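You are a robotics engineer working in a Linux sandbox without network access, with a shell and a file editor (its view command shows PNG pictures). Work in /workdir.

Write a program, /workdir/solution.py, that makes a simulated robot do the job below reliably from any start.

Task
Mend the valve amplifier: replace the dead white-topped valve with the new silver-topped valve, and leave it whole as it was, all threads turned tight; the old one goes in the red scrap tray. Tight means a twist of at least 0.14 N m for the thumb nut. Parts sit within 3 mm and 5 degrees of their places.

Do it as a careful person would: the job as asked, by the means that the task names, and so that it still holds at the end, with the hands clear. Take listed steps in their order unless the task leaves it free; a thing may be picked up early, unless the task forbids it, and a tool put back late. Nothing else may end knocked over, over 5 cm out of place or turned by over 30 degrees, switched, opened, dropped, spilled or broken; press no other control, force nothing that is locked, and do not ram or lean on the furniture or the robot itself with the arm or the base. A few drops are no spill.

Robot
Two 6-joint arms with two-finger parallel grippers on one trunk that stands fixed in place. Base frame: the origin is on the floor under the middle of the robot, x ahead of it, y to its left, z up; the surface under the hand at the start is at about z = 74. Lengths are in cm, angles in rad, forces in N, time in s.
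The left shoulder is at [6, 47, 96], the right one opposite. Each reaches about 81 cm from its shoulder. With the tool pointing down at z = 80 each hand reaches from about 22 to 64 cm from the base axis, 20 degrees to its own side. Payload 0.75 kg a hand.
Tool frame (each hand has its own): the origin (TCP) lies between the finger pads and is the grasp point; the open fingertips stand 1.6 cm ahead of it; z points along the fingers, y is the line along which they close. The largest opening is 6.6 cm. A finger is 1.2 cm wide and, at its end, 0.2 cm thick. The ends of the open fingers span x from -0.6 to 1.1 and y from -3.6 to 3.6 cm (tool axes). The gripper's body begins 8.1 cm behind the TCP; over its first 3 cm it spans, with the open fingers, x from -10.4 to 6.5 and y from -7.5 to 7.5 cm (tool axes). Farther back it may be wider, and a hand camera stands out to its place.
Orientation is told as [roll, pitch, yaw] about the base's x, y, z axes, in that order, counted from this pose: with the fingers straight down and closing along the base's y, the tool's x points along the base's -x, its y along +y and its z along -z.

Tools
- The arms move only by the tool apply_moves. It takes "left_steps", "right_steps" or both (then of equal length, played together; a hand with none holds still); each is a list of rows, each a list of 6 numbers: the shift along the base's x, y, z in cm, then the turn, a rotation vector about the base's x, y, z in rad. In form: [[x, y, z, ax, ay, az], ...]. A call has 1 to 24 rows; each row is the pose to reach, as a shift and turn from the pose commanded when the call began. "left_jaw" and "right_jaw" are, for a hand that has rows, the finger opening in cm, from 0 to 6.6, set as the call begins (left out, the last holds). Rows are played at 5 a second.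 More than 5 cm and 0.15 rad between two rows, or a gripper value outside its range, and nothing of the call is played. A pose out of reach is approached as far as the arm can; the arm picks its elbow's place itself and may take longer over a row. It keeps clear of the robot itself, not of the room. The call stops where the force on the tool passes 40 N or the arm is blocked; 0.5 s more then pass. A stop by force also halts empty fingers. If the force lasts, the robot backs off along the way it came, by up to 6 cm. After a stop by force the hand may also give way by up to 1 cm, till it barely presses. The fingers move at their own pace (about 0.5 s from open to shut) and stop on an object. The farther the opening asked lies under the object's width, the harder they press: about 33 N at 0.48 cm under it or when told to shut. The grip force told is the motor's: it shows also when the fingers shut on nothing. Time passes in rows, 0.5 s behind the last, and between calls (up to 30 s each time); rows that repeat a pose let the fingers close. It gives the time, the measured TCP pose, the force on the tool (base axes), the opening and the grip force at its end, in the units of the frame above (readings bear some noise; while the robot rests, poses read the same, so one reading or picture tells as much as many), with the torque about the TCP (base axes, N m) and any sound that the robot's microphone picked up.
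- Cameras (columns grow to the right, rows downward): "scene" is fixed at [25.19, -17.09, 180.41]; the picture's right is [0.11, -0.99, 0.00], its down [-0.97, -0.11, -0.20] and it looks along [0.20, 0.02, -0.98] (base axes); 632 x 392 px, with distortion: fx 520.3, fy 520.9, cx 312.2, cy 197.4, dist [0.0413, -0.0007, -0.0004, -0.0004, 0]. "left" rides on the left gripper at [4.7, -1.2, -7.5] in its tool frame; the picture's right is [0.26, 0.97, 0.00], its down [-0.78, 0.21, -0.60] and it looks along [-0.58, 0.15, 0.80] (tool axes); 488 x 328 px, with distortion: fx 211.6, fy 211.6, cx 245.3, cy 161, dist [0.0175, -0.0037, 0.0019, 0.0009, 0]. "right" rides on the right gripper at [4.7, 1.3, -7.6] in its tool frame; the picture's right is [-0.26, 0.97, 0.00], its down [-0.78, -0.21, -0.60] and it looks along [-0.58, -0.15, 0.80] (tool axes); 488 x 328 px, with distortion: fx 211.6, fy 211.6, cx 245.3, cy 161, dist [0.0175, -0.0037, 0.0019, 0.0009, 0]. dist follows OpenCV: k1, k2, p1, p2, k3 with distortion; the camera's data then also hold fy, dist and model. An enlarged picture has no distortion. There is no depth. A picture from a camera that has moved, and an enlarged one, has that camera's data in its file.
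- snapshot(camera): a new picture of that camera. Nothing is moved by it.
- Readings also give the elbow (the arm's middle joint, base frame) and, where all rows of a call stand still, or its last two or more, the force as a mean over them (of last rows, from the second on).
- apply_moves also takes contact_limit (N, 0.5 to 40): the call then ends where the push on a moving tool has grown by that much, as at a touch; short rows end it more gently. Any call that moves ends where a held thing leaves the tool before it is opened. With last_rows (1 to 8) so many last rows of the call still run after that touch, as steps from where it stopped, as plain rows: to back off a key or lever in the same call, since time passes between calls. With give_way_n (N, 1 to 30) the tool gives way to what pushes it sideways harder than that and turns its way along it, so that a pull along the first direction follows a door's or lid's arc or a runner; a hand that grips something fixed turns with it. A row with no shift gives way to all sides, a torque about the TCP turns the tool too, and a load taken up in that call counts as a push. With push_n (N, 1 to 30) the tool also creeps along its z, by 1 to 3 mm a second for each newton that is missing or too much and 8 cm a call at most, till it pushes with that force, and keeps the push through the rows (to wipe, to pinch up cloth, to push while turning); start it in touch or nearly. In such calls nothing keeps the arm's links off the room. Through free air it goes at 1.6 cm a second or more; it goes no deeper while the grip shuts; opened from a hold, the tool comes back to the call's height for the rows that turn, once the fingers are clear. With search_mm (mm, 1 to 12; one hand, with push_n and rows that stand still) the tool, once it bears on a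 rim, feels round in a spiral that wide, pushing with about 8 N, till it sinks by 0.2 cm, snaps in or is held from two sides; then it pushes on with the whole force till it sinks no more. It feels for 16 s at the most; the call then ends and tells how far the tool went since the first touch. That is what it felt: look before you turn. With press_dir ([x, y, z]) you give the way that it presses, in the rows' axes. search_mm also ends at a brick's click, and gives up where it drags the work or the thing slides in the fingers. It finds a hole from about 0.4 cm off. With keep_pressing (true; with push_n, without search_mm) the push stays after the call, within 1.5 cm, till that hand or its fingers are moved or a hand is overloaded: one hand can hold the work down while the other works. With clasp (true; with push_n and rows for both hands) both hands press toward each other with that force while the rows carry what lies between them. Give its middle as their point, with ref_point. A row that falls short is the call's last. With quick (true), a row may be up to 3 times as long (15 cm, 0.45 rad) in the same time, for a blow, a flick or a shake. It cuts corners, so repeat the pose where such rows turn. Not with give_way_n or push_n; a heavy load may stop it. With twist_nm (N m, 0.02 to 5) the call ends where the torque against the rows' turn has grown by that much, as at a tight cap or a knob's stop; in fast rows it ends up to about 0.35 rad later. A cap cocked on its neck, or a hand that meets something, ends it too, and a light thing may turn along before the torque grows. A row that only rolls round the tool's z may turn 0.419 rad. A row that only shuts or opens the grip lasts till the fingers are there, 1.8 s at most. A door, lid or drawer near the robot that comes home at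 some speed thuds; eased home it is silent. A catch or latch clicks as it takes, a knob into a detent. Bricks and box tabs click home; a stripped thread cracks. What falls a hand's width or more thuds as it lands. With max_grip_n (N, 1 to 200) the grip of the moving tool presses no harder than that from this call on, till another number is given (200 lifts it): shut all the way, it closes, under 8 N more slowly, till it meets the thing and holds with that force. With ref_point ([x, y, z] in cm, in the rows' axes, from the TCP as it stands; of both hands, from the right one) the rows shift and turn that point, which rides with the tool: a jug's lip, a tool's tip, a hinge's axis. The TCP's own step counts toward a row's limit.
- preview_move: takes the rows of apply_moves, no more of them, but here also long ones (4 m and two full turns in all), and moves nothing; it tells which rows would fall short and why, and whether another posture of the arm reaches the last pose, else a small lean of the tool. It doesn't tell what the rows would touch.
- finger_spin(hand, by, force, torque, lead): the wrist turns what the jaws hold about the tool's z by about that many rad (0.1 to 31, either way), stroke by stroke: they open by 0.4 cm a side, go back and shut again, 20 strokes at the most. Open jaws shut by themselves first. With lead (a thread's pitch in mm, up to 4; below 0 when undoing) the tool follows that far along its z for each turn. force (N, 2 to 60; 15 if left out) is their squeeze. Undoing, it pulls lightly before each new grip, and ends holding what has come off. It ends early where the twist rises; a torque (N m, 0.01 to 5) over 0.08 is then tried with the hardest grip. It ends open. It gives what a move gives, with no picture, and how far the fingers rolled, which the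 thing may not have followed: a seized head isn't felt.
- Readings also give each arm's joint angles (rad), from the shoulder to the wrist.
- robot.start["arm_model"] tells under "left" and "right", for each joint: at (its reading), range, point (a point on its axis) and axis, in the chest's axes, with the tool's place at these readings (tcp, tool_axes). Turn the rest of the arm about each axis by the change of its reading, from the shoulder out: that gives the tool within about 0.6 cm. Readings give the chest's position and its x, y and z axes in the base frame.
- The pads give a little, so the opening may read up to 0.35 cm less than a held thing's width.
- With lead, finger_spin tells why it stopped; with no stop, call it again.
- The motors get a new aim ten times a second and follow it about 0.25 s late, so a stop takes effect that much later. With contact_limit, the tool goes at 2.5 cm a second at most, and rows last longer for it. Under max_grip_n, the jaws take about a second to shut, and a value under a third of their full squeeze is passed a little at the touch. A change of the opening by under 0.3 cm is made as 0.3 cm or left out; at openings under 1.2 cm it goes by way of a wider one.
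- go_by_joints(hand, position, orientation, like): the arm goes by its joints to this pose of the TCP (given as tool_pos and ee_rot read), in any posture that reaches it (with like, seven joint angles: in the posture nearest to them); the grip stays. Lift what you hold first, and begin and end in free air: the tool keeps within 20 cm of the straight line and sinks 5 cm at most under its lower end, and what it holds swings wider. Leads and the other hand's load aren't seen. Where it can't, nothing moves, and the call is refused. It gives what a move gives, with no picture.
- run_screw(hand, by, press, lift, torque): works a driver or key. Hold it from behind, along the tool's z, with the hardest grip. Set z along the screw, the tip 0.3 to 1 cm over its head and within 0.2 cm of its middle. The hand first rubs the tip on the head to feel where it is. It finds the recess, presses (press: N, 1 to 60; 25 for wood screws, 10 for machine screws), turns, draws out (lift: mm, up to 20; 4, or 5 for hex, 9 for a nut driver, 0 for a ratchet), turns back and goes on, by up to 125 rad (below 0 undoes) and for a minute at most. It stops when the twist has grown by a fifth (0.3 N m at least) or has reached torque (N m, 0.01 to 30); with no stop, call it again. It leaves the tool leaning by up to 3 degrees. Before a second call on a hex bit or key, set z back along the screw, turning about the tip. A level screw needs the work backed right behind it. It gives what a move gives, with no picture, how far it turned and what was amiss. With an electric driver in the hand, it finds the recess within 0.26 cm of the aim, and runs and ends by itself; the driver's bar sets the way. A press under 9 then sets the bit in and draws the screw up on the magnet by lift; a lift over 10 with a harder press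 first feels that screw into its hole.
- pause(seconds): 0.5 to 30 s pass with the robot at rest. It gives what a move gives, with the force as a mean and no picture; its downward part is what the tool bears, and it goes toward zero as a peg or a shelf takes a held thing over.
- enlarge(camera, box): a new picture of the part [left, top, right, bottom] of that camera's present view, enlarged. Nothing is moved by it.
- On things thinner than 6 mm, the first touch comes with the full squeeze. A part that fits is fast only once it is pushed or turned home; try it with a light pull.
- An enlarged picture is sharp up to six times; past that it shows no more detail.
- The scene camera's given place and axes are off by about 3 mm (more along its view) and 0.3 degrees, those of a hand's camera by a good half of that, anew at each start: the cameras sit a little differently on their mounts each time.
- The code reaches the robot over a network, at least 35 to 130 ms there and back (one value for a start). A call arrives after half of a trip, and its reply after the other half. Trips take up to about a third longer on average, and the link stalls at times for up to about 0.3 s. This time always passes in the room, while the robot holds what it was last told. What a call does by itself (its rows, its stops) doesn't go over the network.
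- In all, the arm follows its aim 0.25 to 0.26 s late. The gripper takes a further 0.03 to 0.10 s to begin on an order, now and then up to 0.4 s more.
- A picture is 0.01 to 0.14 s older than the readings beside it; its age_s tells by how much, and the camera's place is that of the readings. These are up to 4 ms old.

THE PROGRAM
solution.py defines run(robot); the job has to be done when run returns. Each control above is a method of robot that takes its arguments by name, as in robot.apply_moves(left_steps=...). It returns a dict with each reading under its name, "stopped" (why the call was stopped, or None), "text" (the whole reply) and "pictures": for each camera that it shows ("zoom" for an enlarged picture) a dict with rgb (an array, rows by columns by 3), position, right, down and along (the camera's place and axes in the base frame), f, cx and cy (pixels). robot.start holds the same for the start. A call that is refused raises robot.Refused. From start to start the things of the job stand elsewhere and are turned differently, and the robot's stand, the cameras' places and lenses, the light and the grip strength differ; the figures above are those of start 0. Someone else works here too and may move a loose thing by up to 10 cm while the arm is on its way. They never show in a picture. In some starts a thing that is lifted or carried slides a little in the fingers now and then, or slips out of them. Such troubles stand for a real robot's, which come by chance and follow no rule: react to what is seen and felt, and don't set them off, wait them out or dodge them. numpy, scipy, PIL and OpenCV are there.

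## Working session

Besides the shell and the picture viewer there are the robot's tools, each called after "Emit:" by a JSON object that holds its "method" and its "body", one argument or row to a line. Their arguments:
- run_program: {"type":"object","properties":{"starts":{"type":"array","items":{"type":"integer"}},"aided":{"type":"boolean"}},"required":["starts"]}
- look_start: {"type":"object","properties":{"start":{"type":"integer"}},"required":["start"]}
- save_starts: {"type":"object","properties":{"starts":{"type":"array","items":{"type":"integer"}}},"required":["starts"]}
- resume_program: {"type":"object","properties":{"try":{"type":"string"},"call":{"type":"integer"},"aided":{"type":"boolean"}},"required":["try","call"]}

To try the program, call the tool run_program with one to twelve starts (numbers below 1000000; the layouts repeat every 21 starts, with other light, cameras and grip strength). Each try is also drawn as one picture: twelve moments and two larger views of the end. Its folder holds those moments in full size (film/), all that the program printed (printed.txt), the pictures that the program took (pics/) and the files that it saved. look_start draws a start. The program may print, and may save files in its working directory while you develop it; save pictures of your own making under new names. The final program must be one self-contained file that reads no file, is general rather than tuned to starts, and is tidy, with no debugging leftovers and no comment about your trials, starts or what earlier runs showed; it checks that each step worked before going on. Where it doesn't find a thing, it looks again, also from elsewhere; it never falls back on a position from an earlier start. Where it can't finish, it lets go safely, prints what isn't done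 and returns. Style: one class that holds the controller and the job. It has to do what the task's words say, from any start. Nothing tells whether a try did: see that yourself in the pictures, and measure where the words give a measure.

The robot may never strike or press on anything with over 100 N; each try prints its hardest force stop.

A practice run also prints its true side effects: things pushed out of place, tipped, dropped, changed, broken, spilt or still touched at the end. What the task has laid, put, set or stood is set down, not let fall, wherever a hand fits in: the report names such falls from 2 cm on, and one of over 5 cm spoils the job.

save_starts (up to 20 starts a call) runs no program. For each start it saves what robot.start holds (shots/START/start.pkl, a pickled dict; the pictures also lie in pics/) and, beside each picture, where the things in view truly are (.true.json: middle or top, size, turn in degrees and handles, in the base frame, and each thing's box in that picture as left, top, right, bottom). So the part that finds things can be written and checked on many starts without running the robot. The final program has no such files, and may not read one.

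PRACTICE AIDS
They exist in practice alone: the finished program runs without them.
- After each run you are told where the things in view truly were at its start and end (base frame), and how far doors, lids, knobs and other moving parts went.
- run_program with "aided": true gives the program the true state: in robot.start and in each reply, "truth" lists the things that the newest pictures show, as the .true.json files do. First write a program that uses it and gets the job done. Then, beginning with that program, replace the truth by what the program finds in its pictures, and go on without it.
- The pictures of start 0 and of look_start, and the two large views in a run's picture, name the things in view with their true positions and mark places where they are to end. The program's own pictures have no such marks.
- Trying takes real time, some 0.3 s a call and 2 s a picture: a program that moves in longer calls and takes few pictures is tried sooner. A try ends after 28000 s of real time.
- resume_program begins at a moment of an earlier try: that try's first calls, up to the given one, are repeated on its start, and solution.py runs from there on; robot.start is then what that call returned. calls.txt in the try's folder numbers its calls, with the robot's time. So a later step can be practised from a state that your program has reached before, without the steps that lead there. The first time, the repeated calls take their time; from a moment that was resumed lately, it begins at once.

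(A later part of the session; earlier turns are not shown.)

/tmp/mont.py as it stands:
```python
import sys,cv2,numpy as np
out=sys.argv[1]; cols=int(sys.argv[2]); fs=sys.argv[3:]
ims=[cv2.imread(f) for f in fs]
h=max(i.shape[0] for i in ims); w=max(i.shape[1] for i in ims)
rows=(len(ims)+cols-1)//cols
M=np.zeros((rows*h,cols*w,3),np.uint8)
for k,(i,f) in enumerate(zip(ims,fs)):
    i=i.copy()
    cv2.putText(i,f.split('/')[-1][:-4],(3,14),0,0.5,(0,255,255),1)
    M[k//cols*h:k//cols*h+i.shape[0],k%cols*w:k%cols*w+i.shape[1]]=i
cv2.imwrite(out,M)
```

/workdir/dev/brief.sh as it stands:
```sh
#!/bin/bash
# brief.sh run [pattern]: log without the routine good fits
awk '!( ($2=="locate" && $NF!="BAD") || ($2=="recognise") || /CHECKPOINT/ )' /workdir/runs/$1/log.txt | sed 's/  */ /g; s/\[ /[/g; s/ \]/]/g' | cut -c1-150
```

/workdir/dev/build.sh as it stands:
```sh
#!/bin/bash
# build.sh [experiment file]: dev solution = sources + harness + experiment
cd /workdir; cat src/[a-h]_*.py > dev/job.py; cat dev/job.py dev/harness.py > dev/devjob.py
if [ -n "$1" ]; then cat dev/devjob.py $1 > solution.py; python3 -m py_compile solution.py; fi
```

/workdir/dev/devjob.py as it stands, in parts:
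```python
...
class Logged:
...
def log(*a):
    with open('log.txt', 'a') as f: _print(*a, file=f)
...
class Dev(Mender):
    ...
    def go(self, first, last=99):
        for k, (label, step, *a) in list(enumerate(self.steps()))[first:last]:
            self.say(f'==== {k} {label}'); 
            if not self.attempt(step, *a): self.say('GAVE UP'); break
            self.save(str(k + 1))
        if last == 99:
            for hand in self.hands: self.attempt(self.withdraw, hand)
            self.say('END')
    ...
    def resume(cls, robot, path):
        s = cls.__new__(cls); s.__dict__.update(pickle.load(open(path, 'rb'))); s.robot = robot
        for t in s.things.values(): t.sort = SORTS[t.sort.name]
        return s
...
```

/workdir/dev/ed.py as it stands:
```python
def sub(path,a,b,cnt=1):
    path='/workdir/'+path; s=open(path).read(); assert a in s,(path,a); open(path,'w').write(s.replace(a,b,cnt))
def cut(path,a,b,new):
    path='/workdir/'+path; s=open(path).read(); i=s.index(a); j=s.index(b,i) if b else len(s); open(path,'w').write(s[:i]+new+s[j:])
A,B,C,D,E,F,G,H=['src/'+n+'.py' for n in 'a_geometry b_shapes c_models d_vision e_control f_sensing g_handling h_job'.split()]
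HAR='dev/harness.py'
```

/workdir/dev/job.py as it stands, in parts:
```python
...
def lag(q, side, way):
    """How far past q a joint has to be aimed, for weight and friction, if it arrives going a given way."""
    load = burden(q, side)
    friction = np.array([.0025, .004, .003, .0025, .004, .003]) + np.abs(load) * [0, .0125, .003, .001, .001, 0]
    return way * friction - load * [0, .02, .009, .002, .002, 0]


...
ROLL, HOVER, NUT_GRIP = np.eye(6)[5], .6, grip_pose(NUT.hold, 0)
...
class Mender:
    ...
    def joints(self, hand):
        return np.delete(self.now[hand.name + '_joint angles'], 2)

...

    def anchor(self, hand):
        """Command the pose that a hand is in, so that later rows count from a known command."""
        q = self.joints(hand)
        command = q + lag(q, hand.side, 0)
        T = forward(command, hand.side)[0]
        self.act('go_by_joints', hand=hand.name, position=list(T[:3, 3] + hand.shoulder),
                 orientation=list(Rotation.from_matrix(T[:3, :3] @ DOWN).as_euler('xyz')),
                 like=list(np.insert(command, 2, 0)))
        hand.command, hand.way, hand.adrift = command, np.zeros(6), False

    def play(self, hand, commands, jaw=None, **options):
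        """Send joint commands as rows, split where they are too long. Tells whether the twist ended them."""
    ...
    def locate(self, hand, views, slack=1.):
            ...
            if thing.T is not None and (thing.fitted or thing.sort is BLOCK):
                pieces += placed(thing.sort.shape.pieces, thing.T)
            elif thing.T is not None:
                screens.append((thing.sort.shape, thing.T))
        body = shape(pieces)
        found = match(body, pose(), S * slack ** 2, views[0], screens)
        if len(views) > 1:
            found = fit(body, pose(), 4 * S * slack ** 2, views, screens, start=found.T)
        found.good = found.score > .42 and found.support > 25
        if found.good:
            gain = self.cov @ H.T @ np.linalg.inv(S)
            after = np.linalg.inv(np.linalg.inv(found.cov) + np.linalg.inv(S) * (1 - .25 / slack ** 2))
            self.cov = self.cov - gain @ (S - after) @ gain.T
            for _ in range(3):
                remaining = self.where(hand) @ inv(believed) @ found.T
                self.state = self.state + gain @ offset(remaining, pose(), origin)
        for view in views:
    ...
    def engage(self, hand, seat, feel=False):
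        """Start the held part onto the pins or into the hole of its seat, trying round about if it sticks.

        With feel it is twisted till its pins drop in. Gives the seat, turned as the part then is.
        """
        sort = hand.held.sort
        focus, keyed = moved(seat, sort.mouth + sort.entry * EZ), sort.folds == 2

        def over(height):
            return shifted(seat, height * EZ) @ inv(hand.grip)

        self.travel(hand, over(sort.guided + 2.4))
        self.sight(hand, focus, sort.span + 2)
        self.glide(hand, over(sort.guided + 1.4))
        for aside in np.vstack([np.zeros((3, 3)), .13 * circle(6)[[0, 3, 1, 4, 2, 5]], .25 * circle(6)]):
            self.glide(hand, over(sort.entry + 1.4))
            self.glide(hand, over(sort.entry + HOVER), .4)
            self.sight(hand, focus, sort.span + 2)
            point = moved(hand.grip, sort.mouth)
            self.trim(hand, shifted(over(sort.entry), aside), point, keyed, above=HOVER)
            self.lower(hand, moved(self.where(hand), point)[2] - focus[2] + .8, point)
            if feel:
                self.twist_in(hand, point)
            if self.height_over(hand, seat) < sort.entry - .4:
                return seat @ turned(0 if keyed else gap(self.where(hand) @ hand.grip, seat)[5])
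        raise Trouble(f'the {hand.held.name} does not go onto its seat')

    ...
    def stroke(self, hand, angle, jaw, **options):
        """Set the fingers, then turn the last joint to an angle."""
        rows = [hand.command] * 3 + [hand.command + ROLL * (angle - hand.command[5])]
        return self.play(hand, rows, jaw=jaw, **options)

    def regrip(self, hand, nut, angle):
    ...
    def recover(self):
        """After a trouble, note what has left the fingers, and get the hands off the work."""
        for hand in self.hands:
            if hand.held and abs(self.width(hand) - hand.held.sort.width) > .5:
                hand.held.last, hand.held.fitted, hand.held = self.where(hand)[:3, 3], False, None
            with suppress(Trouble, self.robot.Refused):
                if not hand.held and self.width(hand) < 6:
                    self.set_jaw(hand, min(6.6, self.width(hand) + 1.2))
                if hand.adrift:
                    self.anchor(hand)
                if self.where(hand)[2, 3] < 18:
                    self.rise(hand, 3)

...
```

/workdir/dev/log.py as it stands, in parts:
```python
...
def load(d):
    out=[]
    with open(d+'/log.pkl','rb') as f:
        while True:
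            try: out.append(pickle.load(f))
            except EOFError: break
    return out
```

Emit:
{"method": "resume_program", "body": {
  "try": "024_start16",
  "call": 490
}}

```text
start 16: the program crashed; ended at 950 s after 115 calls; force stops 0; side effects: amp nut0 is still touched; picture: runs/027_start16/film.png
truly, at the start (base frame, cm): valve cage middle [45.7, -5.0, 82.6], turned -90.0 degrees; silver-topped valve middle [45.7, -2.6, 81.1], turned -90.0 degrees; silver-topped valve middle [37.1, -33.7, 75.5], turned -41.0 degrees; thumb nut middle [45.7, 2.8, 88.2], turned -90.0 degrees; thumb nut middle [45.7, -12.8, 88.2], turned -90.0 degrees; dead white-topped valve middle [45.7, -7.4, 81.1], turned -90.0 degrees; amp scrap top [46.0, 18.2, 74.4], turned -90.0 degrees; amplifier chassis middle [48.0, -5.0, 81.3], turned -90.0 degrees; red scrap tray middle [46.0, 18.2, 75.4], turned -90.0 degrees
truly, at the end (base frame, cm): valve cage middle [46.5, -5.8, 82.6], turned -92.0 degrees; thumb nut middle [46.7, 2.1, 88.3], turned -110.0 degrees; thumb nut middle [46.3, -13.5, 88.2], turned 0.0 degrees; dead white-topped valve middle [45.8, 18.4, 75.9], turned 1.0 degrees; amp scrap top [45.6, 18.2, 74.4], turned -89.0 degrees; amplifier chassis middle [48.8, -5.8, 81.3], turned -92.0 degrees; red scrap tray middle [45.6, 18.2, 75.4], turned -89.0 degrees; amplifier leaflet middle [73.5, -18.2, 87.3], turned -100.0 degrees
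Traceback (most recent call last):
  File "solution.py", line 1566, in run
    s = Dev.resume(Logged(robot), '/workdir/runs/024_start16/state_14.pkl'); s.go(15)
                                                                             ~~~~^^^^
  File "solution.py", line 1539, in go
    if not self.attempt(step, *a): self.say('GAVE UP'); break
           ~~~~~~~~~~~~^^^^^^^^^^
  File "solution.py", line 1534, in attempt
    if STRICT: step(*a); return True
               ~~~~^^^^
  File "solution.py", line 1324, in do_up
    self.regrip(hand, nut, -end)
    ~~~~~~~~~~~^^^^^^^^^^^^^^^^^
  File "solution.py", line 1264, in regrip
    self.trim(hand, nut.T @ NUT_GRIP, moved(inv(NUT_GRIP), NUT.middle), within=.008)
    ~~~~~~~~~^^^^^^^^^^^^^^^^^^^^^^^^^^^^^^^^^^^^^^^^^^^^^^^^^^^^^^^^^^^^^^^^^^^^^^^
  File "solution.py", line 1521, in trim
    e = lambda: moved(self.where(hand), point) - moved(goal, point); a0 = e(); n = self.robot.n; super().trim(hand, goal, point, *a, **k)
                                                                                                 ~~~~~~~~~~~~^^^^^^^^^^^^^^^^^^^^^^^^^^^^
  File "solution.py", line 1039, in trim
    raise Trouble(f'the {hand.name} hand does not get to its place')
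<run_path>.Trouble: the left hand does not get to its place
```

```bash
cd /workdir; dev/brief.sh 027_start16 | grep -v trim | head -70
```

```text
[719s c490] ==== 15 tighten the right nut
[719s c490] plan right nut 0.25 0.2s right [0.67 0.41 2.14 -0.02 0.58 -0.11] -> [0. -7.8 13.5] [0.73 0.65 1.14 -0.02 1.33 -0.06]
 v123 spot right nut 0.60 n72 [-12.09 -20.99 0.07] by [0.05 0.03 0.07] [0.1 -0.1 -0.] 
[732s c502] grasp right nut 2.06 [-0.8 -0.9 2.7]
 v125 inspect right nut 0.64 n99 [0.03 -0. -0.04] [0.1 -0.1 0.] 
 v127 inspect right nut 0.64 n99 [0.03 -0.01 -0.04] [0.1 -0.7 0.] 
 v128 inspect right nut 0.68 n45 [0.05 -0.01 -0.03] [0. -0.1 0.] 
[749s c516] height right nut seen 0.49 joints [-0.06 0.06 0.5] force [-0.3 0.7 5.5]
[755s c517] stroke False 2.87 2.06 0.02 [-1.8 -2.2 2.9]
[768s c523] stroke False 2.87 2.06 0.03 [-2. -1.3 2.5]
[780s c525] stroke False 2.87 2.1 0.03 [3.7 2.9 4.2]
[790s c527] stroke False 2.87 2.06 0.03 [7.7 6.2 6.7]
[802s c531] stroke False 2.87 2.08 0.02 [-1.5 -2. 3.8]
[812s c533] stroke False 2.87 2.1 0.05 [1.6 0.1 2.6]
 STOPPED: stopped in row 14 (right hand): the torque grew by the amount asked; the commanded pose is now the measured one ['time: 822.4', "right joint
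[822s c537] stroke True 0.73 2.06 -0.22 [-5.5 -4.5 -2.2]
[828s c541] stroke False 0.00 2.08 -0.07 [-3.2 -3.3 -0.3]
[829s c543] tighten True [0.24 0.28] 2.08 32.9
[832s c545] ==== 16 tighten the left nut
[832s c545] plan left nut 4.86 0.2s left [0.91 0.64 1.68 0.04 0.8 -0.67] -> [0. 7.8 13.5] [0.83 0.93 0.62 0.04 1.5 0.04]
 v129 locate l 0.78 n25 far 0.5 [-0.01 -0.08 0.07] [-0.2 0. 0.2] BAD
 v130 spot left nut 0.61 n72 [-11.85 15.91 -0.03] by [0.23 0.02 -0.03] [0. 0. -0.] 
[844s c553] grasp left nut 2.06 [-0.5 0.2 3.4]
 v132 inspect left nut 0.65 n97 [-0.09 0.01 0.04] [0.1 -0.2 -0.] 
 v134 inspect left nut 0.61 n97 [-0.08 0.01 0.02] [0. 0.2 -0.] 
 v135 inspect left nut 0.67 n42 [-0.09 -0. 0.06] [0. 0.2 0.] 
[868s c572] height left nut seen 0.72 joints [-0.01 0.1 0.68] force [-12.3 12.7 -2.7]
[873s c573] stroke False -2.88 2.08 0.01 [11.9 -13.1 5.8]
[890s c581] stroke False -2.88 2.1 0.03 [1.3 -2.9 4.]
[903s c586] stroke False -2.87 2.06 0.03 [-7.7 8.5 -0.2]
[916s c590] stroke False -2.88 2.08 0.06 [-4.9 4.7 1.9]
[930s c594] stroke False -2.87 2.1 0.02 [10.6 -10.4 7.5]
```

```bash
cd /workdir; sed -n '/==== 16/,$p' runs/027_start16/log.txt | sed 's/  */ /g' | cut -c1-140; python3 - <<'E'
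import pickle,numpy as np
np.set_printoptions(precision=3,suppress=True,linewidth=200)
f=open('runs/027_start16/log.pkl','rb')
while True:
    try: n,name,k,r=pickle.load(f)
    except Exception: break
    if n>=73 and name in('apply_moves','go_by_joints'): print(n+490,len(k.get('left_steps',[])),k.get('left_jaw'),np.delete(r['left_joint angles'],2),r['left_tool_pos'],r['left_contact_force'],r['left_grip_width'])
E
```

```text
[832s c545] ==== 16 tighten the left nut
[832s c545] plan left nut 4.86 0.2s left [ 0.91 0.64 1.68 0.04 0.8 -0.67] -> [ 0. 7.8 13.5] [0.83 0.93 0.62 0.04 1.5 0.04]
 v129 locate l 0.78 n25 far 0.5 [-0.01 -0.08 0.07] [-0.2 0. 0.2] BAD
 v130 spot left nut 0.61 n72 [-11.85 15.91 -0.03] by [ 0.23 0.02 -0.03] [ 0. 0. -0.] 
 trim [-0.11 -0.01 -0.19] -> [-0.06 0.13 -0.26] [0.6 0.2 0. ] 1 calls
[844s c553] grasp left nut 2.06 [-0.5 0.2 3.4]
 v131 locate l 0.82 n197 far 1.7 [-0.04 -0. -0.05] [ 0.5 -0.2 0.5] 
 v132 inspect left nut 0.65 n97 [-0.09 0.01 0.04] [ 0.1 -0.2 -0. ] 
 v133 locate l 0.88 n166 far 0.8 [-0.06 0.01 -0.06] [-0. 0.1 -0.1] 
 v134 inspect left nut 0.61 n97 [-0.08 0.01 0.02] [ 0. 0.2 -0. ] 
 trim [-0.03 -0.15 0.35] -> [ 0.06 -0.05 0.62] [-3.5 -3. -0.4] 6 calls
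 v135 locate l 0.88 n104 far 0.3 [-0.02 -0.04 0.08] [-0. -0.1 0.1] 
 v135 inspect left nut 0.67 n42 [-0.09 -0. 0.06] [0. 0.2 0. ] 
[868s c572] height left nut seen 0.72 joints [-0.01 0.1 0.68] force [-12.3 12.7 -2.7]
[873s c573] stroke False -2.88 2.08 0.01 [ 11.9 -13.1 5.8]
 trim [ 0.16 0.1 -0.84] -> [ 0.17 -0.01 0.04] [-3. -2.9 -0. ] 6 calls
[890s c581] stroke False -2.88 2.1 0.03 [ 1.3 -2.9 4. ]
 trim [ 0.07 0.03 -0.47] -> [0.02 0.15 0.11] [-2.4 -2.3 -0.3] 3 calls
[903s c586] stroke False -2.87 2.06 0.03 [-7.7 8.5 -0.2]
 trim [-0.01 0.11 -0.32] -> [0.08 0.02 0.1 ] [-2.8 -2.5 0.1] 2 calls
[916s c590] stroke False -2.88 2.08 0.06 [-4.9 4.7 1.9]
 trim [ 0.03 -0.1 -0.53] -> [-0.08 -0.07 0.03] [-3.1 -2.6 -0.3] 2 calls
[930s c594] stroke False -2.87 2.1 0.02 [ 10.6 -10.4 7.5]
565 1 None [0.826 0.902 0.644 0.051 1.482 2.861] [45.64, 2.6, 90.87] [-4.3, 3.0, -0.4] 2.06
566 3 None [0.826 0.871 0.621 0.051 1.501 2.873] [45.73, 2.53, 93.35] [14.6, -15.2, 1.2] 2.06
567 4 None [0.826 0.899 0.623 0.049 1.485 2.868] [45.86, 2.38, 91.74] [-11.4, 12.1, -3.0] 2.06
568 1 None [0.826 0.904 0.625 0.052 1.497 2.866] [45.6, 2.55, 91.34] [-5.7, 6.5, -0.6] 2.06
569 1 None [0.826 0.906 0.616 0.058 1.496 2.864] [45.66, 2.36, 91.55] [-3.4, 2.6, 1.6] 2.06
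570 1 None [0.826 0.908 0.614 0.052 1.499 2.864] [45.71, 2.48, 91.47] [1.1, -0.8, 1.3] 2.06
571 5 None [0.827 0.927 0.613 0.047 1.501 2.864] [45.64, 2.53, 90.38] [-12.3, 12.7, -2.7] 2.06
573 18 0 [ 0.826  0.935  0.609  0.045  1.497 -2.876] [45.79, 2.56, 89.97] [11.9, -13.1, 5.8] 2.08
574 18 3.3 [0.824 0.942 0.613 0.047 1.504 2.871] [45.7, 2.81, 89.44] [-7.2, 6.6, -3.7] 3.28
575 3 None [0.829 0.89  0.628 0.044 1.508 2.883] [45.49, 2.69, 92.04] [13.7, -15.4, -1.4] 3.28
576 3 None [0.831 0.916 0.625 0.045 1.496 2.878] [45.46, 2.42, 90.58] [-14.3, 14.4, -2.1] 3.28
577 2 None [0.829 0.887 0.623 0.044 1.506 2.882] [45.51, 2.54, 92.38] [17.0, -18.1, 2.1] 3.28
578 4 None [0.829 0.915 0.62  0.044 1.494 2.88 ] [45.66, 2.47, 90.79] [0.6, -2.3, 4.1] 3.28
579 2 None [0.829 0.897 0.623 0.044 1.501 2.88 ] [45.6, 2.56, 91.77] [8.4, -10.3, -4.1] 3.28
580 4 None [0.827 0.92  0.627 0.042 1.494 2.878] [45.6, 2.63, 90.32] [-8.6, 9.9, 0.3] 3.28
581 18 0 [ 0.827  0.937  0.606  0.042  1.511 -2.876] [45.55, 2.68, 89.92] [1.3, -2.9, 4.0] 2.1
582 18 3.3 [0.827 0.937 0.613 0.044 1.506 2.871] [45.54, 2.68, 89.69] [-9.5, 12.0, -2.2] 3.3
583 2 None [0.827 0.895 0.623 0.042 1.511 2.883] [45.53, 2.78, 91.77] [15.7, -16.8, 0.2] 3.3
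584 3 None [0.827 0.918 0.627 0.049 1.491 2.873] [45.59, 2.53, 90.47] [-6.2, 7.3, 1.1] 3.3
585 1 None [0.827 0.927 0.613 0.042 1.515 2.873] [45.49, 2.8, 90.31] [-6.2, 7.3, -0.5] 3.3
586 18 0 [ 0.829  0.929  0.614  0.038  1.513 -2.873] [45.45, 2.72, 90.19] [-7.7, 8.5, -0.2] 2.06
587 18 3.3 [0.827 0.935 0.614 0.044 1.511 2.869] [45.49, 2.82, 89.75] [6.9, -7.5, 1.5] 3.26
588 2 None [0.826 0.901 0.623 0.044 1.508 2.876] [45.59, 2.74, 91.58] [12.9, -13.6, -2.1] 3.26
589 3 None [0.827 0.925 0.62  0.044 1.503 2.88 ] [45.54, 2.67, 90.2] [-10.8, 12.1, -1.1] 3.26
590 18 0 [ 0.827  0.927  0.62   0.042  1.501 -2.876] [45.56, 2.65, 90.06] [-4.9, 4.7, 1.9] 2.08
591 18 3.3 [0.829 0.939 0.616 0.044 1.499 2.873] [45.56, 2.6, 89.46] [3.3, -4.1, 0.0] 3.28
592 3 None [0.829 0.902 0.618 0.042 1.511 2.876] [45.52, 2.7, 91.64] [15.3, -15.7, 0.1] 3.28
593 3 None [0.829 0.913 0.648 0.047 1.482 2.876] [45.41, 2.61, 90.11] [-0.8, 1.5, 2.2] 3.28
594 18 0 [ 0.827  0.932  0.625  0.045  1.496 -2.873] [45.56, 2.68, 89.69] [10.6, -10.4, 7.5] 2.1
595 18 3.3 [0.791 0.937 0.632 0.031 1.552 2.773] [46.45, 5.29, 89.1] [-6.1, 15.5, 11.9] 3.39
596 4 None [0.787 0.935 0.63  0.03  1.55  2.817] [46.65, 5.37, 89.24] [11.8, -1.3, -9.7] 3.31
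597 8 None [0.785 0.935 0.63  0.028 1.541 2.819] [46.91, 5.36, 89.18] [4.7, 6.6, -5.6] 3.3
598 4 None [0.785 0.93  0.63  0.028 1.543 2.824] [46.86, 5.33, 89.48] [2.4, 8.0, -10.9] 3.3
599 8 None [0.785 0.929 0.635 0.03  1.539 2.822] [46.87, 5.33, 89.47] [-9.6, 19.6, -8.1] 3.3
600 4 None [0.785 0.929 0.634 0.03  1.543 2.831] [46.87, 5.37, 89.55] [4.1, 4.9, -12.0] 3.3
601 8 None [0.785 0.93  0.628 0.031 1.545 2.826] [46.9, 5.34, 89.58] [1.1, 9.6, -4.9] 3.3
602 4 None [0.785 0.929 0.627 0.031 1.546 2.831] [46.88, 5.3, 89.73] [14.8, -4.8, -5.3] 3.3
603 8 None [0.784 0.925 0.623 0.031 1.546 2.824] [46.96, 5.3, 90.06] [-21.3, 33.5, -14.5] 3.28
604 1 None [0.78  0.922 0.632 0.052 1.501 2.838] [47.37, 4.61, 90.08] [4.3, 6.4, -4.4] 3.26
605 1 None [0.778 0.92  0.634 0.08  1.504 2.836] [46.98, 4.3, 90.11] [-6.9, 14.2, -8.5] 3.31
```

```bash
cd /workdir; python3 - <<'E'
import sys; sys.path.insert(0,'dev')
from ed import *
sub(H,'''        """Set the fingers, then turn the last joint to an angle."""
        rows = [hand.command] * 3 + [hand.command + ROLL * (angle - hand.command[5])]
        return self.play(hand, rows, jaw=jaw, **options)
''','''        """Set the fingers, then turn the last joint to an angle."""
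        rest = self.eased(hand)
        return self.play(hand, [rest] * 3 + [rest + ROLL * (angle - rest[5])], jaw=jaw, **options)
''')
sub(E,'''    def anchor(self, hand):
        """Command the pose that a hand is in, so that later rows count from a known command."""
        q = self.joints(hand)
        command = q + lag(q, hand.side, 0)
''','''    def eased(self, hand):
        """The command with which an arm stays as it is; aimed past its friction, it would creep on."""
        if not (hand.adrift or hand.way.any()):
            return hand.command
        q, hand.way = self.joints(hand), np.zeros(6)
        return q + lag(q, hand.side, 0)

    def anchor(self, hand):
        """Command the pose that a hand is in, so that later rows count from a known command."""
        command = self.eased(hand)
''')
sub(E,"hand.command, hand.way, hand.adrift = command, np.zeros(6), False","hand.command, hand.adrift = command, False")
sub(G,"focus[2] + .8, point)","focus[2] + 1, point)")
sub(G,"< sort.entry - .4:","< sort.entry - .28:")
sub(F,"found.good = found.score > .42 and found.support > 25","found.good = found.score > .4 + 4 / max(found.support, 1)")
sub(H,'''get the hands off the work."""
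''','''get the hands off the work."""
        self.cov[42:, 42:] += np.diag([.4, .4, 0, .015]) ** 2
''')
E
cat > /tmp/exp.py <<'E'
STRICT = True
def run(robot):
    s = Dev.resume(Logged(robot), '/workdir/runs/027_start16/state_16.pkl'); s.go(16)
E
dev/build.sh /tmp/exp.py; grep CHECKPOINT runs/027_start16/log.txt
```

```text
[832s c545] CHECKPOINT 16
```

Emit:
{"method": "resume_program", "body": {
  "try": "027_start16",
  "call": 545
}}

```text
start 16: the program ran to its end; ended at 973 s after 77 calls; force stops 0; side effects: none; picture: runs/028_start16/film.png
truly, at the start (base frame, cm): valve cage middle [45.7, -5.0, 82.6], turned -90.0 degrees; silver-topped valve middle [45.7, -2.6, 81.1], turned -90.0 degrees; silver-topped valve middle [37.1, -33.7, 75.5], turned -41.0 degrees; thumb nut middle [45.7, 2.8, 88.2], turned -90.0 degrees; thumb nut middle [45.7, -12.8, 88.2], turned -90.0 degrees; dead white-topped valve middle [45.7, -7.4, 81.1], turned -90.0 degrees; amp scrap top [46.0, 18.2, 74.4], turned -90.0 degrees; amplifier chassis middle [48.0, -5.0, 81.3], turned -90.0 degrees; red scrap tray middle [46.0, 18.2, 75.4], turned -90.0 degrees
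truly, at the end (base frame, cm): valve cage middle [45.6, -5.1, 82.6], turned -90.0 degrees; thumb nut middle [45.7, 2.8, 88.2], turned 44.0 degrees; thumb nut middle [45.7, -12.8, 88.2], turned 2.0 degrees; dead white-topped valve middle [45.8, 18.4, 75.9], turned 1.0 degrees; amp scrap top [45.6, 18.2, 74.4], turned -89.0 degrees; pickup cover middle [51.5, 51.5, 74.9], turned -90.0 degrees; red scrap tray middle [45.6, 18.2, 75.4], turned -89.0 degrees; cream coil middle [47.5, 64.0, 74.6], turned -86.0 degrees
```

```bash
cd /workdir; dev/brief.sh 028_start16 | head -70
```

```text
[832s c545] ==== 16 tighten the left nut
[832s c545] plan left nut 4.86 0.3s left [0.91 0.64 1.68 0.04 0.8 -0.67] -> [0. 7.8 13.5] [0.83 0.93 0.62 0.04 1.5 0.04]
 v130 spot left nut 0.63 n72 [-11.85 15.8 0.04] by [0.23 -0.09 0.04] [-0.1 0. -0.] 
 trim [-0.04 -0.06 -0.14] -> [-0.1 0.11 -0.21] [0.6 0.4 0.2] 2 calls
[844s c554] grasp left nut 2.06 [2.5 -2.8 3.8]
 v132 inspect left nut 0.64 n97 [0.02 0.01 0.06] [-0. 0.3 -0.] 
 v134 inspect left nut 0.61 n97 [-0. 0.01 0.09] [0.1 -0.1 -0.] 
 trim [0.12 -0.2 0.49] -> [0.07 -0.07 0.37] [-3. -3.1 -0.2] 1 calls
 v135 inspect left nut 0.67 n41 [0.02 -0. 0.09] [0. 0.2 0.] 
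[864s c568] height left nut seen 0.52 joints [0. 0.1 0.49] force [4.8 -3.9 3.4]
[870s c569] stroke False -2.88 2.06 -0.01 [4.5 -4.4 -3.5]
 trim [0.2 -0.09 0.06] -> [0.08 -0.07 0.22] [-3.2 -2.9 0.1] 3 calls
 STOPPED: stopped in row 15 (left hand): the torque grew by the amount asked; the commanded pose is now the measured one ['time: 881.8', "left joints 
[882s c574] stroke True -0.81 2.11 0.0 [8.9 -9.3 4.8]
 trim [0.06 0.12 0.33] -> [0.05 -0.1 -0.24] [-3. -2.6 0.] 2 calls
[889s c580] stroke False 0.00 2.1 -0.02 [15.6 -16. 4.9]
[899s c592] tighten False [0.06 0.03 0.06 0.03 0.01 0.06 0.04 0.06 0. 0.02 0. 0.] 2.11 32.9
 trim [0.12 -0. -0.39] -> [-0.02 -0.03 0.08] [-3. -2.6 -0.2] 4 calls
[913s c598] stroke False -2.88 2.08 0.04 [14.2 -14.6 5.]
 trim [0.03 0.07 0.18] -> [0.03 0.07 0.18] [-3. -2.5 -0.3] 0 calls
[924s c600] stroke False -2.88 2.1 0.04 [-13.2 14.2 -4.5]
 trim [0.11 -0.02 0.46] -> [-0.08 -0.01 -0.1] [-2.6 -2.5 0.] 6 calls
[939s c608] stroke False -2.87 2.06 0.01 [4.8 -3.8 -0.2]
 trim [-0.03 0.11 -0.24] -> [-0.03 0.11 -0.24] [-2.4 -2.3 -0.1] 0 calls
[950s c610] stroke False -2.87 2.1 0.04 [-9.8 10.6 -1.2]
 trim [-0.04 0.06 0.01] -> [-0.04 0.06 0.01] [-2.6 -2.4 -0.2] 0 calls
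 STOPPED: stopped in row 16 (left hand): the torque grew by the amount asked; the commanded pose is now the measured one ['time: 959.4', "left joints 
[959s c612] stroke True -1.65 2.1 -0.21 [-8.4 8. -1.]
 trim [-0.03 0.11 0.01] -> [-0.03 0.11 0.01] [-2.4 -2.4 -0.4] 0 calls
[965s c616] stroke False -0.01 2.06 0.03 [-4.3 4.8 0.]
[967s c618] tighten True [0.27 0.26] 2.06 33.2
[973s c622] END
```

```bash
cd /workdir; cat > /tmp/exp.py <<'E'
def run(robot):
    s = Dev(Logged(robot)); s.go(0, 2)
E
dev/build.sh /tmp/exp.py
```

```text
(no output)
```

Emit:
{"method": "run_program", "body": {
  "starts": [21,25,33,41,31,27]
}}

```text
start 21: the program ran to its end; ended at 107 s after 80 calls; force stops 0; side effects: none; picture: runs/029_start21/film.png
truly, at the start (base frame, cm): valve cage middle [45.7, -15.0, 82.6], turned -90.0 degrees; silver-topped valve middle [45.7, -12.6, 81.1], turned -90.0 degrees; silver-topped valve middle [46.0, -29.9, 75.5], turned 88.0 degrees; thumb nut middle [45.7, -7.2, 88.2], turned -90.0 degrees; thumb nut middle [45.7, -22.8, 88.2], turned -90.0 degrees; dead white-topped valve middle [45.7, -17.4, 81.1], turned -90.0 degrees; amp scrap top [46.0, 8.2, 74.4], turned -90.0 degrees; amplifier chassis middle [47.9, -15.0, 81.3], turned -90.0 degrees; red scrap tray middle [46.0, 8.2, 75.4], turned -90.0 degrees; amplifier leaflet middle [77.7, -27.2, 87.3], turned -90.0 degrees
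truly, at the end (base frame, cm): valve retainer middle [45.7, -15.0, 85.1], turned -90.0 degrees; valve cage middle [45.7, -15.0, 82.6], turned -90.0 degrees; silver-topped valve middle [45.7, -12.6, 81.1], turned -90.0 degrees; silver-topped valve middle [45.5, -37.1, 79.1], turned -176.0 degrees; thumb nut middle [45.7, -7.2, 88.2], turned -90.0 degrees; thumb nut middle [45.7, -22.8, 88.2], turned -90.0 degrees; dead white-topped valve middle [45.7, -17.4, 81.1], turned -90.0 degrees; amp scrap top [46.0, 8.2, 74.4], turned -90.0 degrees; amplifier chassis middle [47.9, -15.0, 81.3], turned -90.0 degrees; amplifier leaflet middle [77.7, -27.2, 87.3], turned -90.0 degrees; pickup cover middle [51.5, 41.5, 74.9], turned -90.0 degrees; cream coil middle [47.5, 54.0, 74.6], turned -86.0 degrees; black coil middle [54.0, 54.0, 74.6], turned -93.0 degrees
Trouble: the new valve is not where it was.

start 25: the program ran to its end; ended at 98 s after 75 calls; force stops 0; side effects: none; picture: runs/029_start25/film.png
truly, at the start (base frame, cm): valve cage middle [45.7, -5.0, 82.6], turned -90.0 degrees; silver-topped valve middle [54.2, -25.2, 75.5], turned 33.0 degrees; thumb nut middle [45.7, 2.8, 88.2], turned -90.0 degrees; thumb nut middle [45.7, -12.8, 88.2], turned -90.0 degrees; dead white-topped valve middle [45.7, -7.4, 81.1], turned -90.0 degrees; amp scrap top [46.0, 18.2, 74.4], turned -90.0 degrees; amplifier chassis middle [47.9, -5.0, 81.3], turned -90.0 degrees; red scrap tray middle [46.0, 18.2, 75.4], turned -90.0 degrees
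truly, at the end (base frame, cm): valve retainer middle [45.7, -5.0, 85.1], turned -90.0 degrees; valve cage middle [45.7, -5.0, 82.6], turned -90.0 degrees; silver-topped valve middle [45.7, -2.6, 81.1], turned -90.0 degrees; silver-topped valve middle [45.5, -27.1, 79.1], turned -119.0 degrees; thumb nut middle [45.7, 2.8, 88.2], turned -90.0 degrees; thumb nut middle [45.7, -12.8, 88.2], turned -90.0 degrees; dead white-topped valve middle [45.7, -7.4, 81.1], turned -90.0 degrees; amp scrap top [46.0, 18.2, 74.4], turned -90.0 degrees; amplifier chassis middle [47.9, -5.0, 81.3], turned -90.0 degrees; pickup cover middle [51.5, 51.5, 74.9], turned -90.0 degrees; red scrap tray middle [46.0, 18.2, 75.4], turned -90.0 degrees; cream coil middle [47.5, 64.0, 74.6], turned -86.0 degrees

start 33: the program ran to its end; ended at 18 s after 16 calls; force stops 0; side effects: none; picture: runs/029_start33/film.png
truly, at the start (base frame, cm): valve cage middle [45.7, -5.0, 82.6], turned -90.0 degrees; silver-topped valve middle [32.3, 1.4, 75.5], turned -62.0 degrees; thumb nut middle [45.7, 2.8, 88.2], turned -90.0 degrees; thumb nut middle [45.7, -12.8, 88.2], turned -90.0 degrees; dead white-topped valve middle [45.7, -7.4, 81.1], turned -90.0 degrees; amp scrap top [46.0, 18.2, 74.4], turned -90.0 degrees; amplifier chassis middle [48.0, -5.0, 81.3], turned -90.0 degrees; red scrap tray middle [46.0, 18.2, 75.4], turned -90.0 degrees
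truly, at the end (base frame, cm): valve cage middle [45.7, -5.0, 82.6], turned -90.0 degrees; silver-topped valve middle [32.3, 1.4, 75.5], turned -62.0 degrees; thumb nut middle [45.7, 2.8, 88.2], turned -90.0 degrees; thumb nut middle [45.7, -12.8, 88.2], turned -90.0 degrees; amp scrap top [46.0, 18.2, 74.4], turned -90.0 degrees; pickup cover middle [51.5, 51.5, 74.9], turned -90.0 degrees; red scrap tray middle [46.0, 18.2, 75.4], turned -90.0 degrees; cream coil middle [47.5, 64.0, 74.6], turned -86.0 degrees
Trouble: the new valve cannot be reached.
Trouble: the new valve cannot be reached.
Trouble: the new valve cannot be reached.
Trouble: the new valve cannot be reached.
Trouble: the new valve cannot be reached.

start 41: the program ran to its end; ended at 27 s after 20 calls; force stops 0; side effects: none; picture: runs/029_start41/film.png
truly, at the start (base frame, cm): valve cage middle [45.7, -5.0, 82.6], turned -90.0 degrees; silver-topped valve middle [45.7, -2.6, 81.1], turned -90.0 degrees; silver-topped valve middle [35.2, 2.1, 75.5], turned -29.0 degrees; thumb nut middle [45.7, 2.8, 88.2], turned -90.0 degrees; thumb nut middle [45.7, -12.8, 88.2], turned -90.0 degrees; dead white-topped valve middle [45.7, -7.4, 81.1], turned -90.0 degrees; amp scrap top [46.0, 18.2, 74.4], turned -90.0 degrees; red scrap tray middle [46.0, 18.2, 75.4], turned -90.0 degrees; amplifier chassis middle [48.0, -5.0, 81.3], turned -90.0 degrees; amplifier leaflet middle [70.5, -11.6, 87.3], turned -95.0 degrees
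truly, at the end (base frame, cm): valve cage middle [45.7, -5.0, 82.6], turned -90.0 degrees; silver-topped valve middle [45.7, -2.6, 81.1], turned -90.0 degrees; silver-topped valve middle [35.2, 2.1, 75.5], turned -29.0 degrees; thumb nut middle [45.7, 2.8, 88.2], turned -90.0 degrees; thumb nut middle [45.7, -12.8, 88.2], turned -90.0 degrees; dead white-topped valve middle [45.7, -7.4, 81.1], turned -90.0 degrees; amp scrap top [46.0, 18.2, 74.4], turned -90.0 degrees; pickup cover middle [51.5, 51.5, 74.9], turned -90.0 degrees; red scrap tray middle [46.0, 18.2, 75.4], turned -90.0 degrees; cream coil middle [47.5, 64.0, 74.6], turned -86.0 degrees
Trouble: the new valve cannot be reached.
Trouble: the new valve cannot be reached.
Trouble: the new valve cannot be reached.
Trouble: the new valve cannot be reached.
Trouble: the new valve cannot be reached.

start 31: the program ran to its end; ended at 72 s after 60 calls; force stops 0; side effects: none; picture: runs/029_start31/film.png
truly, at the start (base frame, cm): valve cage middle [45.7, -5.0, 82.6], turned -90.0 degrees; silver-topped valve middle [45.7, -2.6, 81.1], turned -90.0 degrees; silver-topped valve middle [53.1, -35.3, 75.5], turned 24.0 degrees; thumb nut middle [45.7, 2.8, 88.2], turned -90.0 degrees; thumb nut middle [45.7, -12.8, 88.2], turned -90.0 degrees; dead white-topped valve middle [45.7, -7.4, 81.1], turned -90.0 degrees; amp scrap top [46.0, 18.2, 74.4], turned -90.0 degrees; red scrap tray middle [46.0, 18.2, 75.4], turned -90.0 degrees; amplifier chassis middle [48.0, -5.0, 81.3], turned -90.0 degrees
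truly, at the end (base frame, cm): valve retainer middle [45.7, -5.0, 85.1], turned -90.0 degrees; valve cage middle [45.7, -5.0, 82.6], turned -90.0 degrees; silver-topped valve middle [45.7, -2.6, 81.1], turned -90.0 degrees; silver-topped valve middle [45.4, -27.0, 79.1], turned -46.0 degrees; thumb nut middle [45.7, 2.8, 88.2], turned -90.0 degrees; thumb nut middle [45.7, -12.8, 88.2], turned -90.0 degrees; dead white-topped valve middle [45.7, -7.4, 81.1], turned -90.0 degrees; amp scrap top [46.0, 18.2, 74.4], turned -90.0 degrees; amplifier chassis middle [48.0, -5.0, 81.3], turned -90.0 degrees; amplifier leaflet middle [75.2, -6.6, 87.3], turned -110.0 degrees; pickup cover middle [51.5, 51.5, 74.9], turned -90.0 degrees; red scrap tray middle [46.0, 18.2, 75.4], turned -90.0 degrees; cream coil middle [47.5, 64.0, 74.6], turned -86.0 degrees

start 27: the program ran to its end; ended at 59 s after 48 calls; force stops 0; side effects: none; picture: runs/029_start27/film.png
truly, at the start (base frame, cm): valve cage middle [45.7, -5.0, 82.6], turned -90.0 degrees; silver-topped valve middle [45.7, -2.6, 81.1], turned -90.0 degrees; silver-topped valve middle [61.4, -30.6, 75.5], turned 145.0 degrees; thumb nut middle [45.7, 2.8, 88.2], turned -90.0 degrees; thumb nut middle [45.7, -12.8, 88.2], turned -90.0 degrees; dead white-topped valve middle [45.7, -7.4, 81.1], turned -90.0 degrees; amp scrap top [46.0, 18.2, 74.4], turned -90.0 degrees; amplifier chassis middle [47.9, -5.0, 81.3], turned -90.0 degrees; red scrap tray middle [46.0, 18.2, 75.4], turned -90.0 degrees
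truly, at the end (base frame, cm): valve retainer middle [45.7, -5.0, 85.1], turned -90.0 degrees; valve cage middle [45.7, -5.0, 82.6], turned -90.0 degrees; silver-topped valve middle [45.7, -2.6, 81.1], turned -90.0 degrees; silver-topped valve middle [45.5, -27.1, 79.1], turned -72.0 degrees; thumb nut middle [45.7, 2.8, 88.2], turned -90.0 degrees; thumb nut middle [45.7, -12.8, 88.2], turned -90.0 degrees; dead white-topped valve middle [45.7, -7.4, 81.1], turned -90.0 degrees; amp scrap top [46.0, 18.2, 74.4], turned -90.0 degrees; amplifier chassis middle [47.9, -5.0, 81.3], turned -90.0 degrees; pickup cover middle [51.5, 51.5, 74.9], turned -90.0 degrees; red scrap tray middle [46.0, 18.2, 75.4], turned -90.0 degrees; cream coil middle [47.5, 64.0, 74.6], turned -86.0 degrees
```

```bash
cd /workdir; for s in 33 41; do grep -v locate runs/029_start$s/log.txt | sed 's/  */ /g' | cut -c1-140| head -22; done; dev/brief.sh 029_start21 | head -50
```

```text
[0s c0] ==== 0 find the things
 mount left 0.92 [-0.28 0.14 0.31]
 mount right 0.96 [-0.09 -0.04 -0.03]
 v2 recognise amplifier 0.85 [44.3 -5.44 -0.78] [0.03 0.02 1. ] n107 1.5s
 v5 recognise wooden block 0.77 [ -0.1 -21.99 -0.1 ] [-0. -0. 1.] n184 0.9s
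 v7 recognise valve 0.48 [24.63 4.58 1.64] [-0.27 0.96 -0. ] n37 0.7s
 v9 recognise scrap tray 0.84 [ 3.06 21.74 0.13] [-0. 0. 1.] n52 0.7s
[18s c16] CHECKPOINT 1
[18s c16] ==== 1 stand the new valve up
[18s c16] plan new valve inf 0.0s
[18s c16] plan new valve inf 0.1s
[18s c16] RECOVER <run_path>.Trouble: the new valve cannot be reached
[18s c16] plan new valve inf 0.0s
[18s c16] plan new valve inf 0.1s
[18s c16] RECOVER <run_path>.Trouble: the new valve cannot be reached
[18s c16] plan new valve inf 0.0s
[18s c16] plan new valve inf 0.1s
[18s c16] RECOVER <run_path>.Trouble: the new valve cannot be reached
[18s c16] plan new valve inf 0.0s
[18s c16] plan new valve inf 0.1s
[18s c16] RECOVER <run_path>.Trouble: the new valve cannot be reached
[18s c16] plan new valve inf 0.0s
[0s c0] ==== 0 find the things
 mount left 0.93 [-0.15 -0.06 0.19]
 mount right 0.92 [-0.18 0.02 0.32]
 v2 recognise amplifier 0.85 [47.2 -6.61 -0.2 ] [-0.03 0.04 1. ] n95 1.7s
 v5 recognise wooden block 0.83 [ -0.13 -22.02 0.02] [-0. 0. 1.] n183 0.7s
 v7 recognise valve 0.45 [22.52 -2.63 1.37] [ 0.45 0.89 -0. ] n103 1.3s
 v9 recognise scrap tray 0.75 [-1.61 22.95 -0.01] [-0. 0. 1.] n27 0.9s
 v11 recognise scrap tray 0.84 [ 0.51 23.62 -0.72] [ 0.01 -0. 1. ] n141 1.0s
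[22s c19] CHECKPOINT 1
[22s c19] ==== 1 stand the new valve up
[22s c19] plan new valve inf 0.0s
[22s c19] plan new valve inf 0.3s
[27s c20] RECOVER <run_path>.Trouble: the new valve cannot be reached
[27s c20] plan new valve inf 0.0s
[27s c20] plan new valve inf 0.3s
[27s c20] RECOVER <run_path>.Trouble: the new valve cannot be reached
[27s c20] plan new valve inf 0.0s
[27s c20] plan new valve inf 0.1s
[27s c20] RECOVER <run_path>.Trouble: the new valve cannot be reached
[27s c20] plan new valve inf 0.0s
[27s c20] plan new valve inf 0.2s
[27s c20] RECOVER <run_path>.Trouble: the new valve cannot be reached
[0s c0] ==== 0 find the things
 mount left 0.93 [-0.01 -0.01 0.32]
 mount right 0.85 [-0.13 0.07 0.03]
 v8 locate l 0.00 n0 far 0.0 [0. 0. 0.] [0. 0. 0.] BAD
[21s c18] ==== 1 stand the new valve up
[21s c18] plan new valve inf 0.0s
[21s c18] plan new valve inf 0.3s
[45s c30] plan new valve 0.41 0.3s right [0.51 0.47 2.05 -0.02 0.67 0.61] -> [-10.71 -27.29 1.49] [0.09 0.39 2.21 -0.02 0.59 0.9]
 v17 spot new valve 0.43 n105 [-11.84 -14.32 1.59] by [0.18 0.1 0.1] [0. 0.1 0.] 
 trim [-0.11 0.06 -0.03] -> [-0.13 -0.09 -0.18] [-0.4 0. 0.5] 1 calls
[58s c37] grasp new valve 2.59 [2.8 1.8 3.1]
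 v18 inspect new valve 0.57 n86 [-0.1 0. -0.05] [0. 1. 0.2] 
[67s c43] release new valve off [-0.14 -0. -0.22] force [1.4 -0.4 4.2]
 v20 spot new valve 0.32 n105 [-10.79 -26.97 1.3] by [-0.09 0.32 -0.19] [0.3 0.2 -0.8] BAD
[70s c47] RECOVER <run_path>.Trouble: the new valve is not where it was
[74s c51] plan new valve 0.28 0.1s right [-0.14 0.66 1.83 0.35 1.26 0.42] -> [-0.09 -22.06 2.26] [-0.13 0.77 1.63 0.85 1.42 -2.41]
[74s c51] plan new valve 0.28 0.1s right [-0.14 0.66 1.83 0.35 1.26 0.42] -> [-0.09 -22.06 2.26] [-0.13 0.77 1.63 0.85 1.42 -2.41]
 v24 spot new valve 0.56 n104 [-10.99 -27.46 1.43] by [-0.04 -0.14 -0.06] [-0. -0. 0.5] 
 trim [-0.18 -0.03 -0.16] -> [-0.04 0.05 -0.1] [0.4 0.4 -0.1] 3 calls
[85s c60] grasp new valve 2.82 [-4.1 0.4 2.5]
 v25 inspect new valve 0.59 n99 [0.06 -0.04 0.09] [-0.3 -1. 0.4] 
 v25 spot block 0.68 n39 [-0.08 -22.03 -0.01] by [0.01 0.02 -0.01] [-0. -0. 0.6] 
 v27 inspect new valve 0.62 n199 [0.05 -0.05 0.09] [-0.4 -0.7 0.5] 
 v29 inspect new valve 0.59 n198 [0.04 -0.03 0.07] [-0.3 -0.6 0.5] 
 trim [0.01 -0.1 0.48] -> [0.26 -0.01 0.49] [-0.3 -0.5 -0.3] 1 calls
 v30 inspect new valve 0.49 n98 [0.04 -0.04 0.07] [-0.3 -0.9 0.4] 
[102s c75] height new valve seen 0.59 joints [-0.25 0.14 0.6] force [-5.1 1.1 4.7]
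[104s c76] release new valve off [0.01 0.12 0.06] force [1.8 -2.5 6.8]
 v32 spot new valve 0.61 n39 [-0.04 -22.11 2.27] by [0.04 -0.07 0.01] [-0. 0.1 -0.] 
```

```bash
cd /workdir/runs; python3 /tmp/mont.py /tmp/m.png 3 029_start21/p017.jpg 029_start21/p020.jpg 029_start21/p024.jpg 029_start33/s007.jpg 029_start41/s007.jpg 029_start33/v006.png; grep -h "recognise valve\|spot new" 029_*/log.txt | sed 's/  */ /g' | cut -c1-100
```

```text
 v7 recognise valve 0.73 [ -2.31 -14.94 1.3 ] [ 1. -0.03 -0. ] n59 0.6s
 v15 recognise valve 0.46 [-12.02 -14.42 1.39] [ 1. -0.07 -0. ] n101 1.3s
 v17 spot new valve 0.43 n105 [-11.84 -14.32 1.59] by [0.18 0.1 0.1 ] [0. 0.1 0. ] 
 v20 spot new valve 0.32 n105 [-10.79 -26.97 1.3 ] by [-0.09 0.32 -0.19] [ 0.3 0.2 -0.8] BAD
 v22 recognise valve 0.51 [-10.95 -27.32 1.18] [ 0.72 -0.7 -0. ] n97 0.6s
 v24 spot new valve 0.56 n104 [-10.99 -27.46 1.43] by [-0.04 -0.14 -0.06] [-0. -0. 0.5] 
 v32 spot new valve 0.61 n39 [ -0.04 -22.11 2.27] by [ 0.04 -0.07 0.01] [-0. 0.1 -0. ] 
 v7 recognise valve 0.67 [ 6.19 -21.65 1.65] [ 0.83 0.56 -0. ] n100 0.8s
 v11 spot new valve 0.55 n108 [ 6.24 -21.66 1.52] by [ 0.05 -0.01 0.03] [ 0.1 -0.1 0.3] 
 v14 spot new valve 0.55 n107 [ -8.7 -27.9 1.51] by [ 0.59 -0.6 0.02] [-0.1 0.1 -1.2] 
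 v16 spot new valve 0.63 n104 [ -8.66 -27.5 1.58] by [0.04 0.4 0.09] [-0.1 0.1 0.4] 
 v24 spot new valve 0.67 n39 [ -0.05 -22.12 2.26] by [ 0.09 -0.14 -0. ] [ 0. 0. -0.] 
 v7 recognise valve 0.59 [ 18.15 -27.12 1.57] [-0.82 0.57 0. ] n101 1.4s
 v11 spot new valve 0.64 n80 [ 17.35 -28.82 1.53] by [-0.81 -1.7 0.04] [0. 0. 0.1] 
 v19 spot new valve 0.65 n38 [ -0.08 -22.2 2.26] by [ 0.02 -0.2 -0. ] [-0. 0. -0.] 
 v10 recognise valve 0.69 [ 5.25 -31.4 1.14] [ 0.91 0.42 -0. ] n103 0.9s
 v15 spot new valve 0.58 n92 [ 4.84 -31.5 1.43] by [-0.4 -0.1 -0.06] [-0.1 0.2 0.4] 
 v26 spot new valve 0.66 n37 [ -0.33 -22.07 2.3 ] by [-0.14 -0.04 0.04] [-0. -0. 0.] 
 v7 recognise valve 0.48 [24.63 4.58 1.64] [-0.27 0.96 -0. ] n37 0.7s
 v7 recognise valve 0.45 [22.52 -2.63 1.37] [ 0.45 0.89 -0. ] n103 1.3s
```

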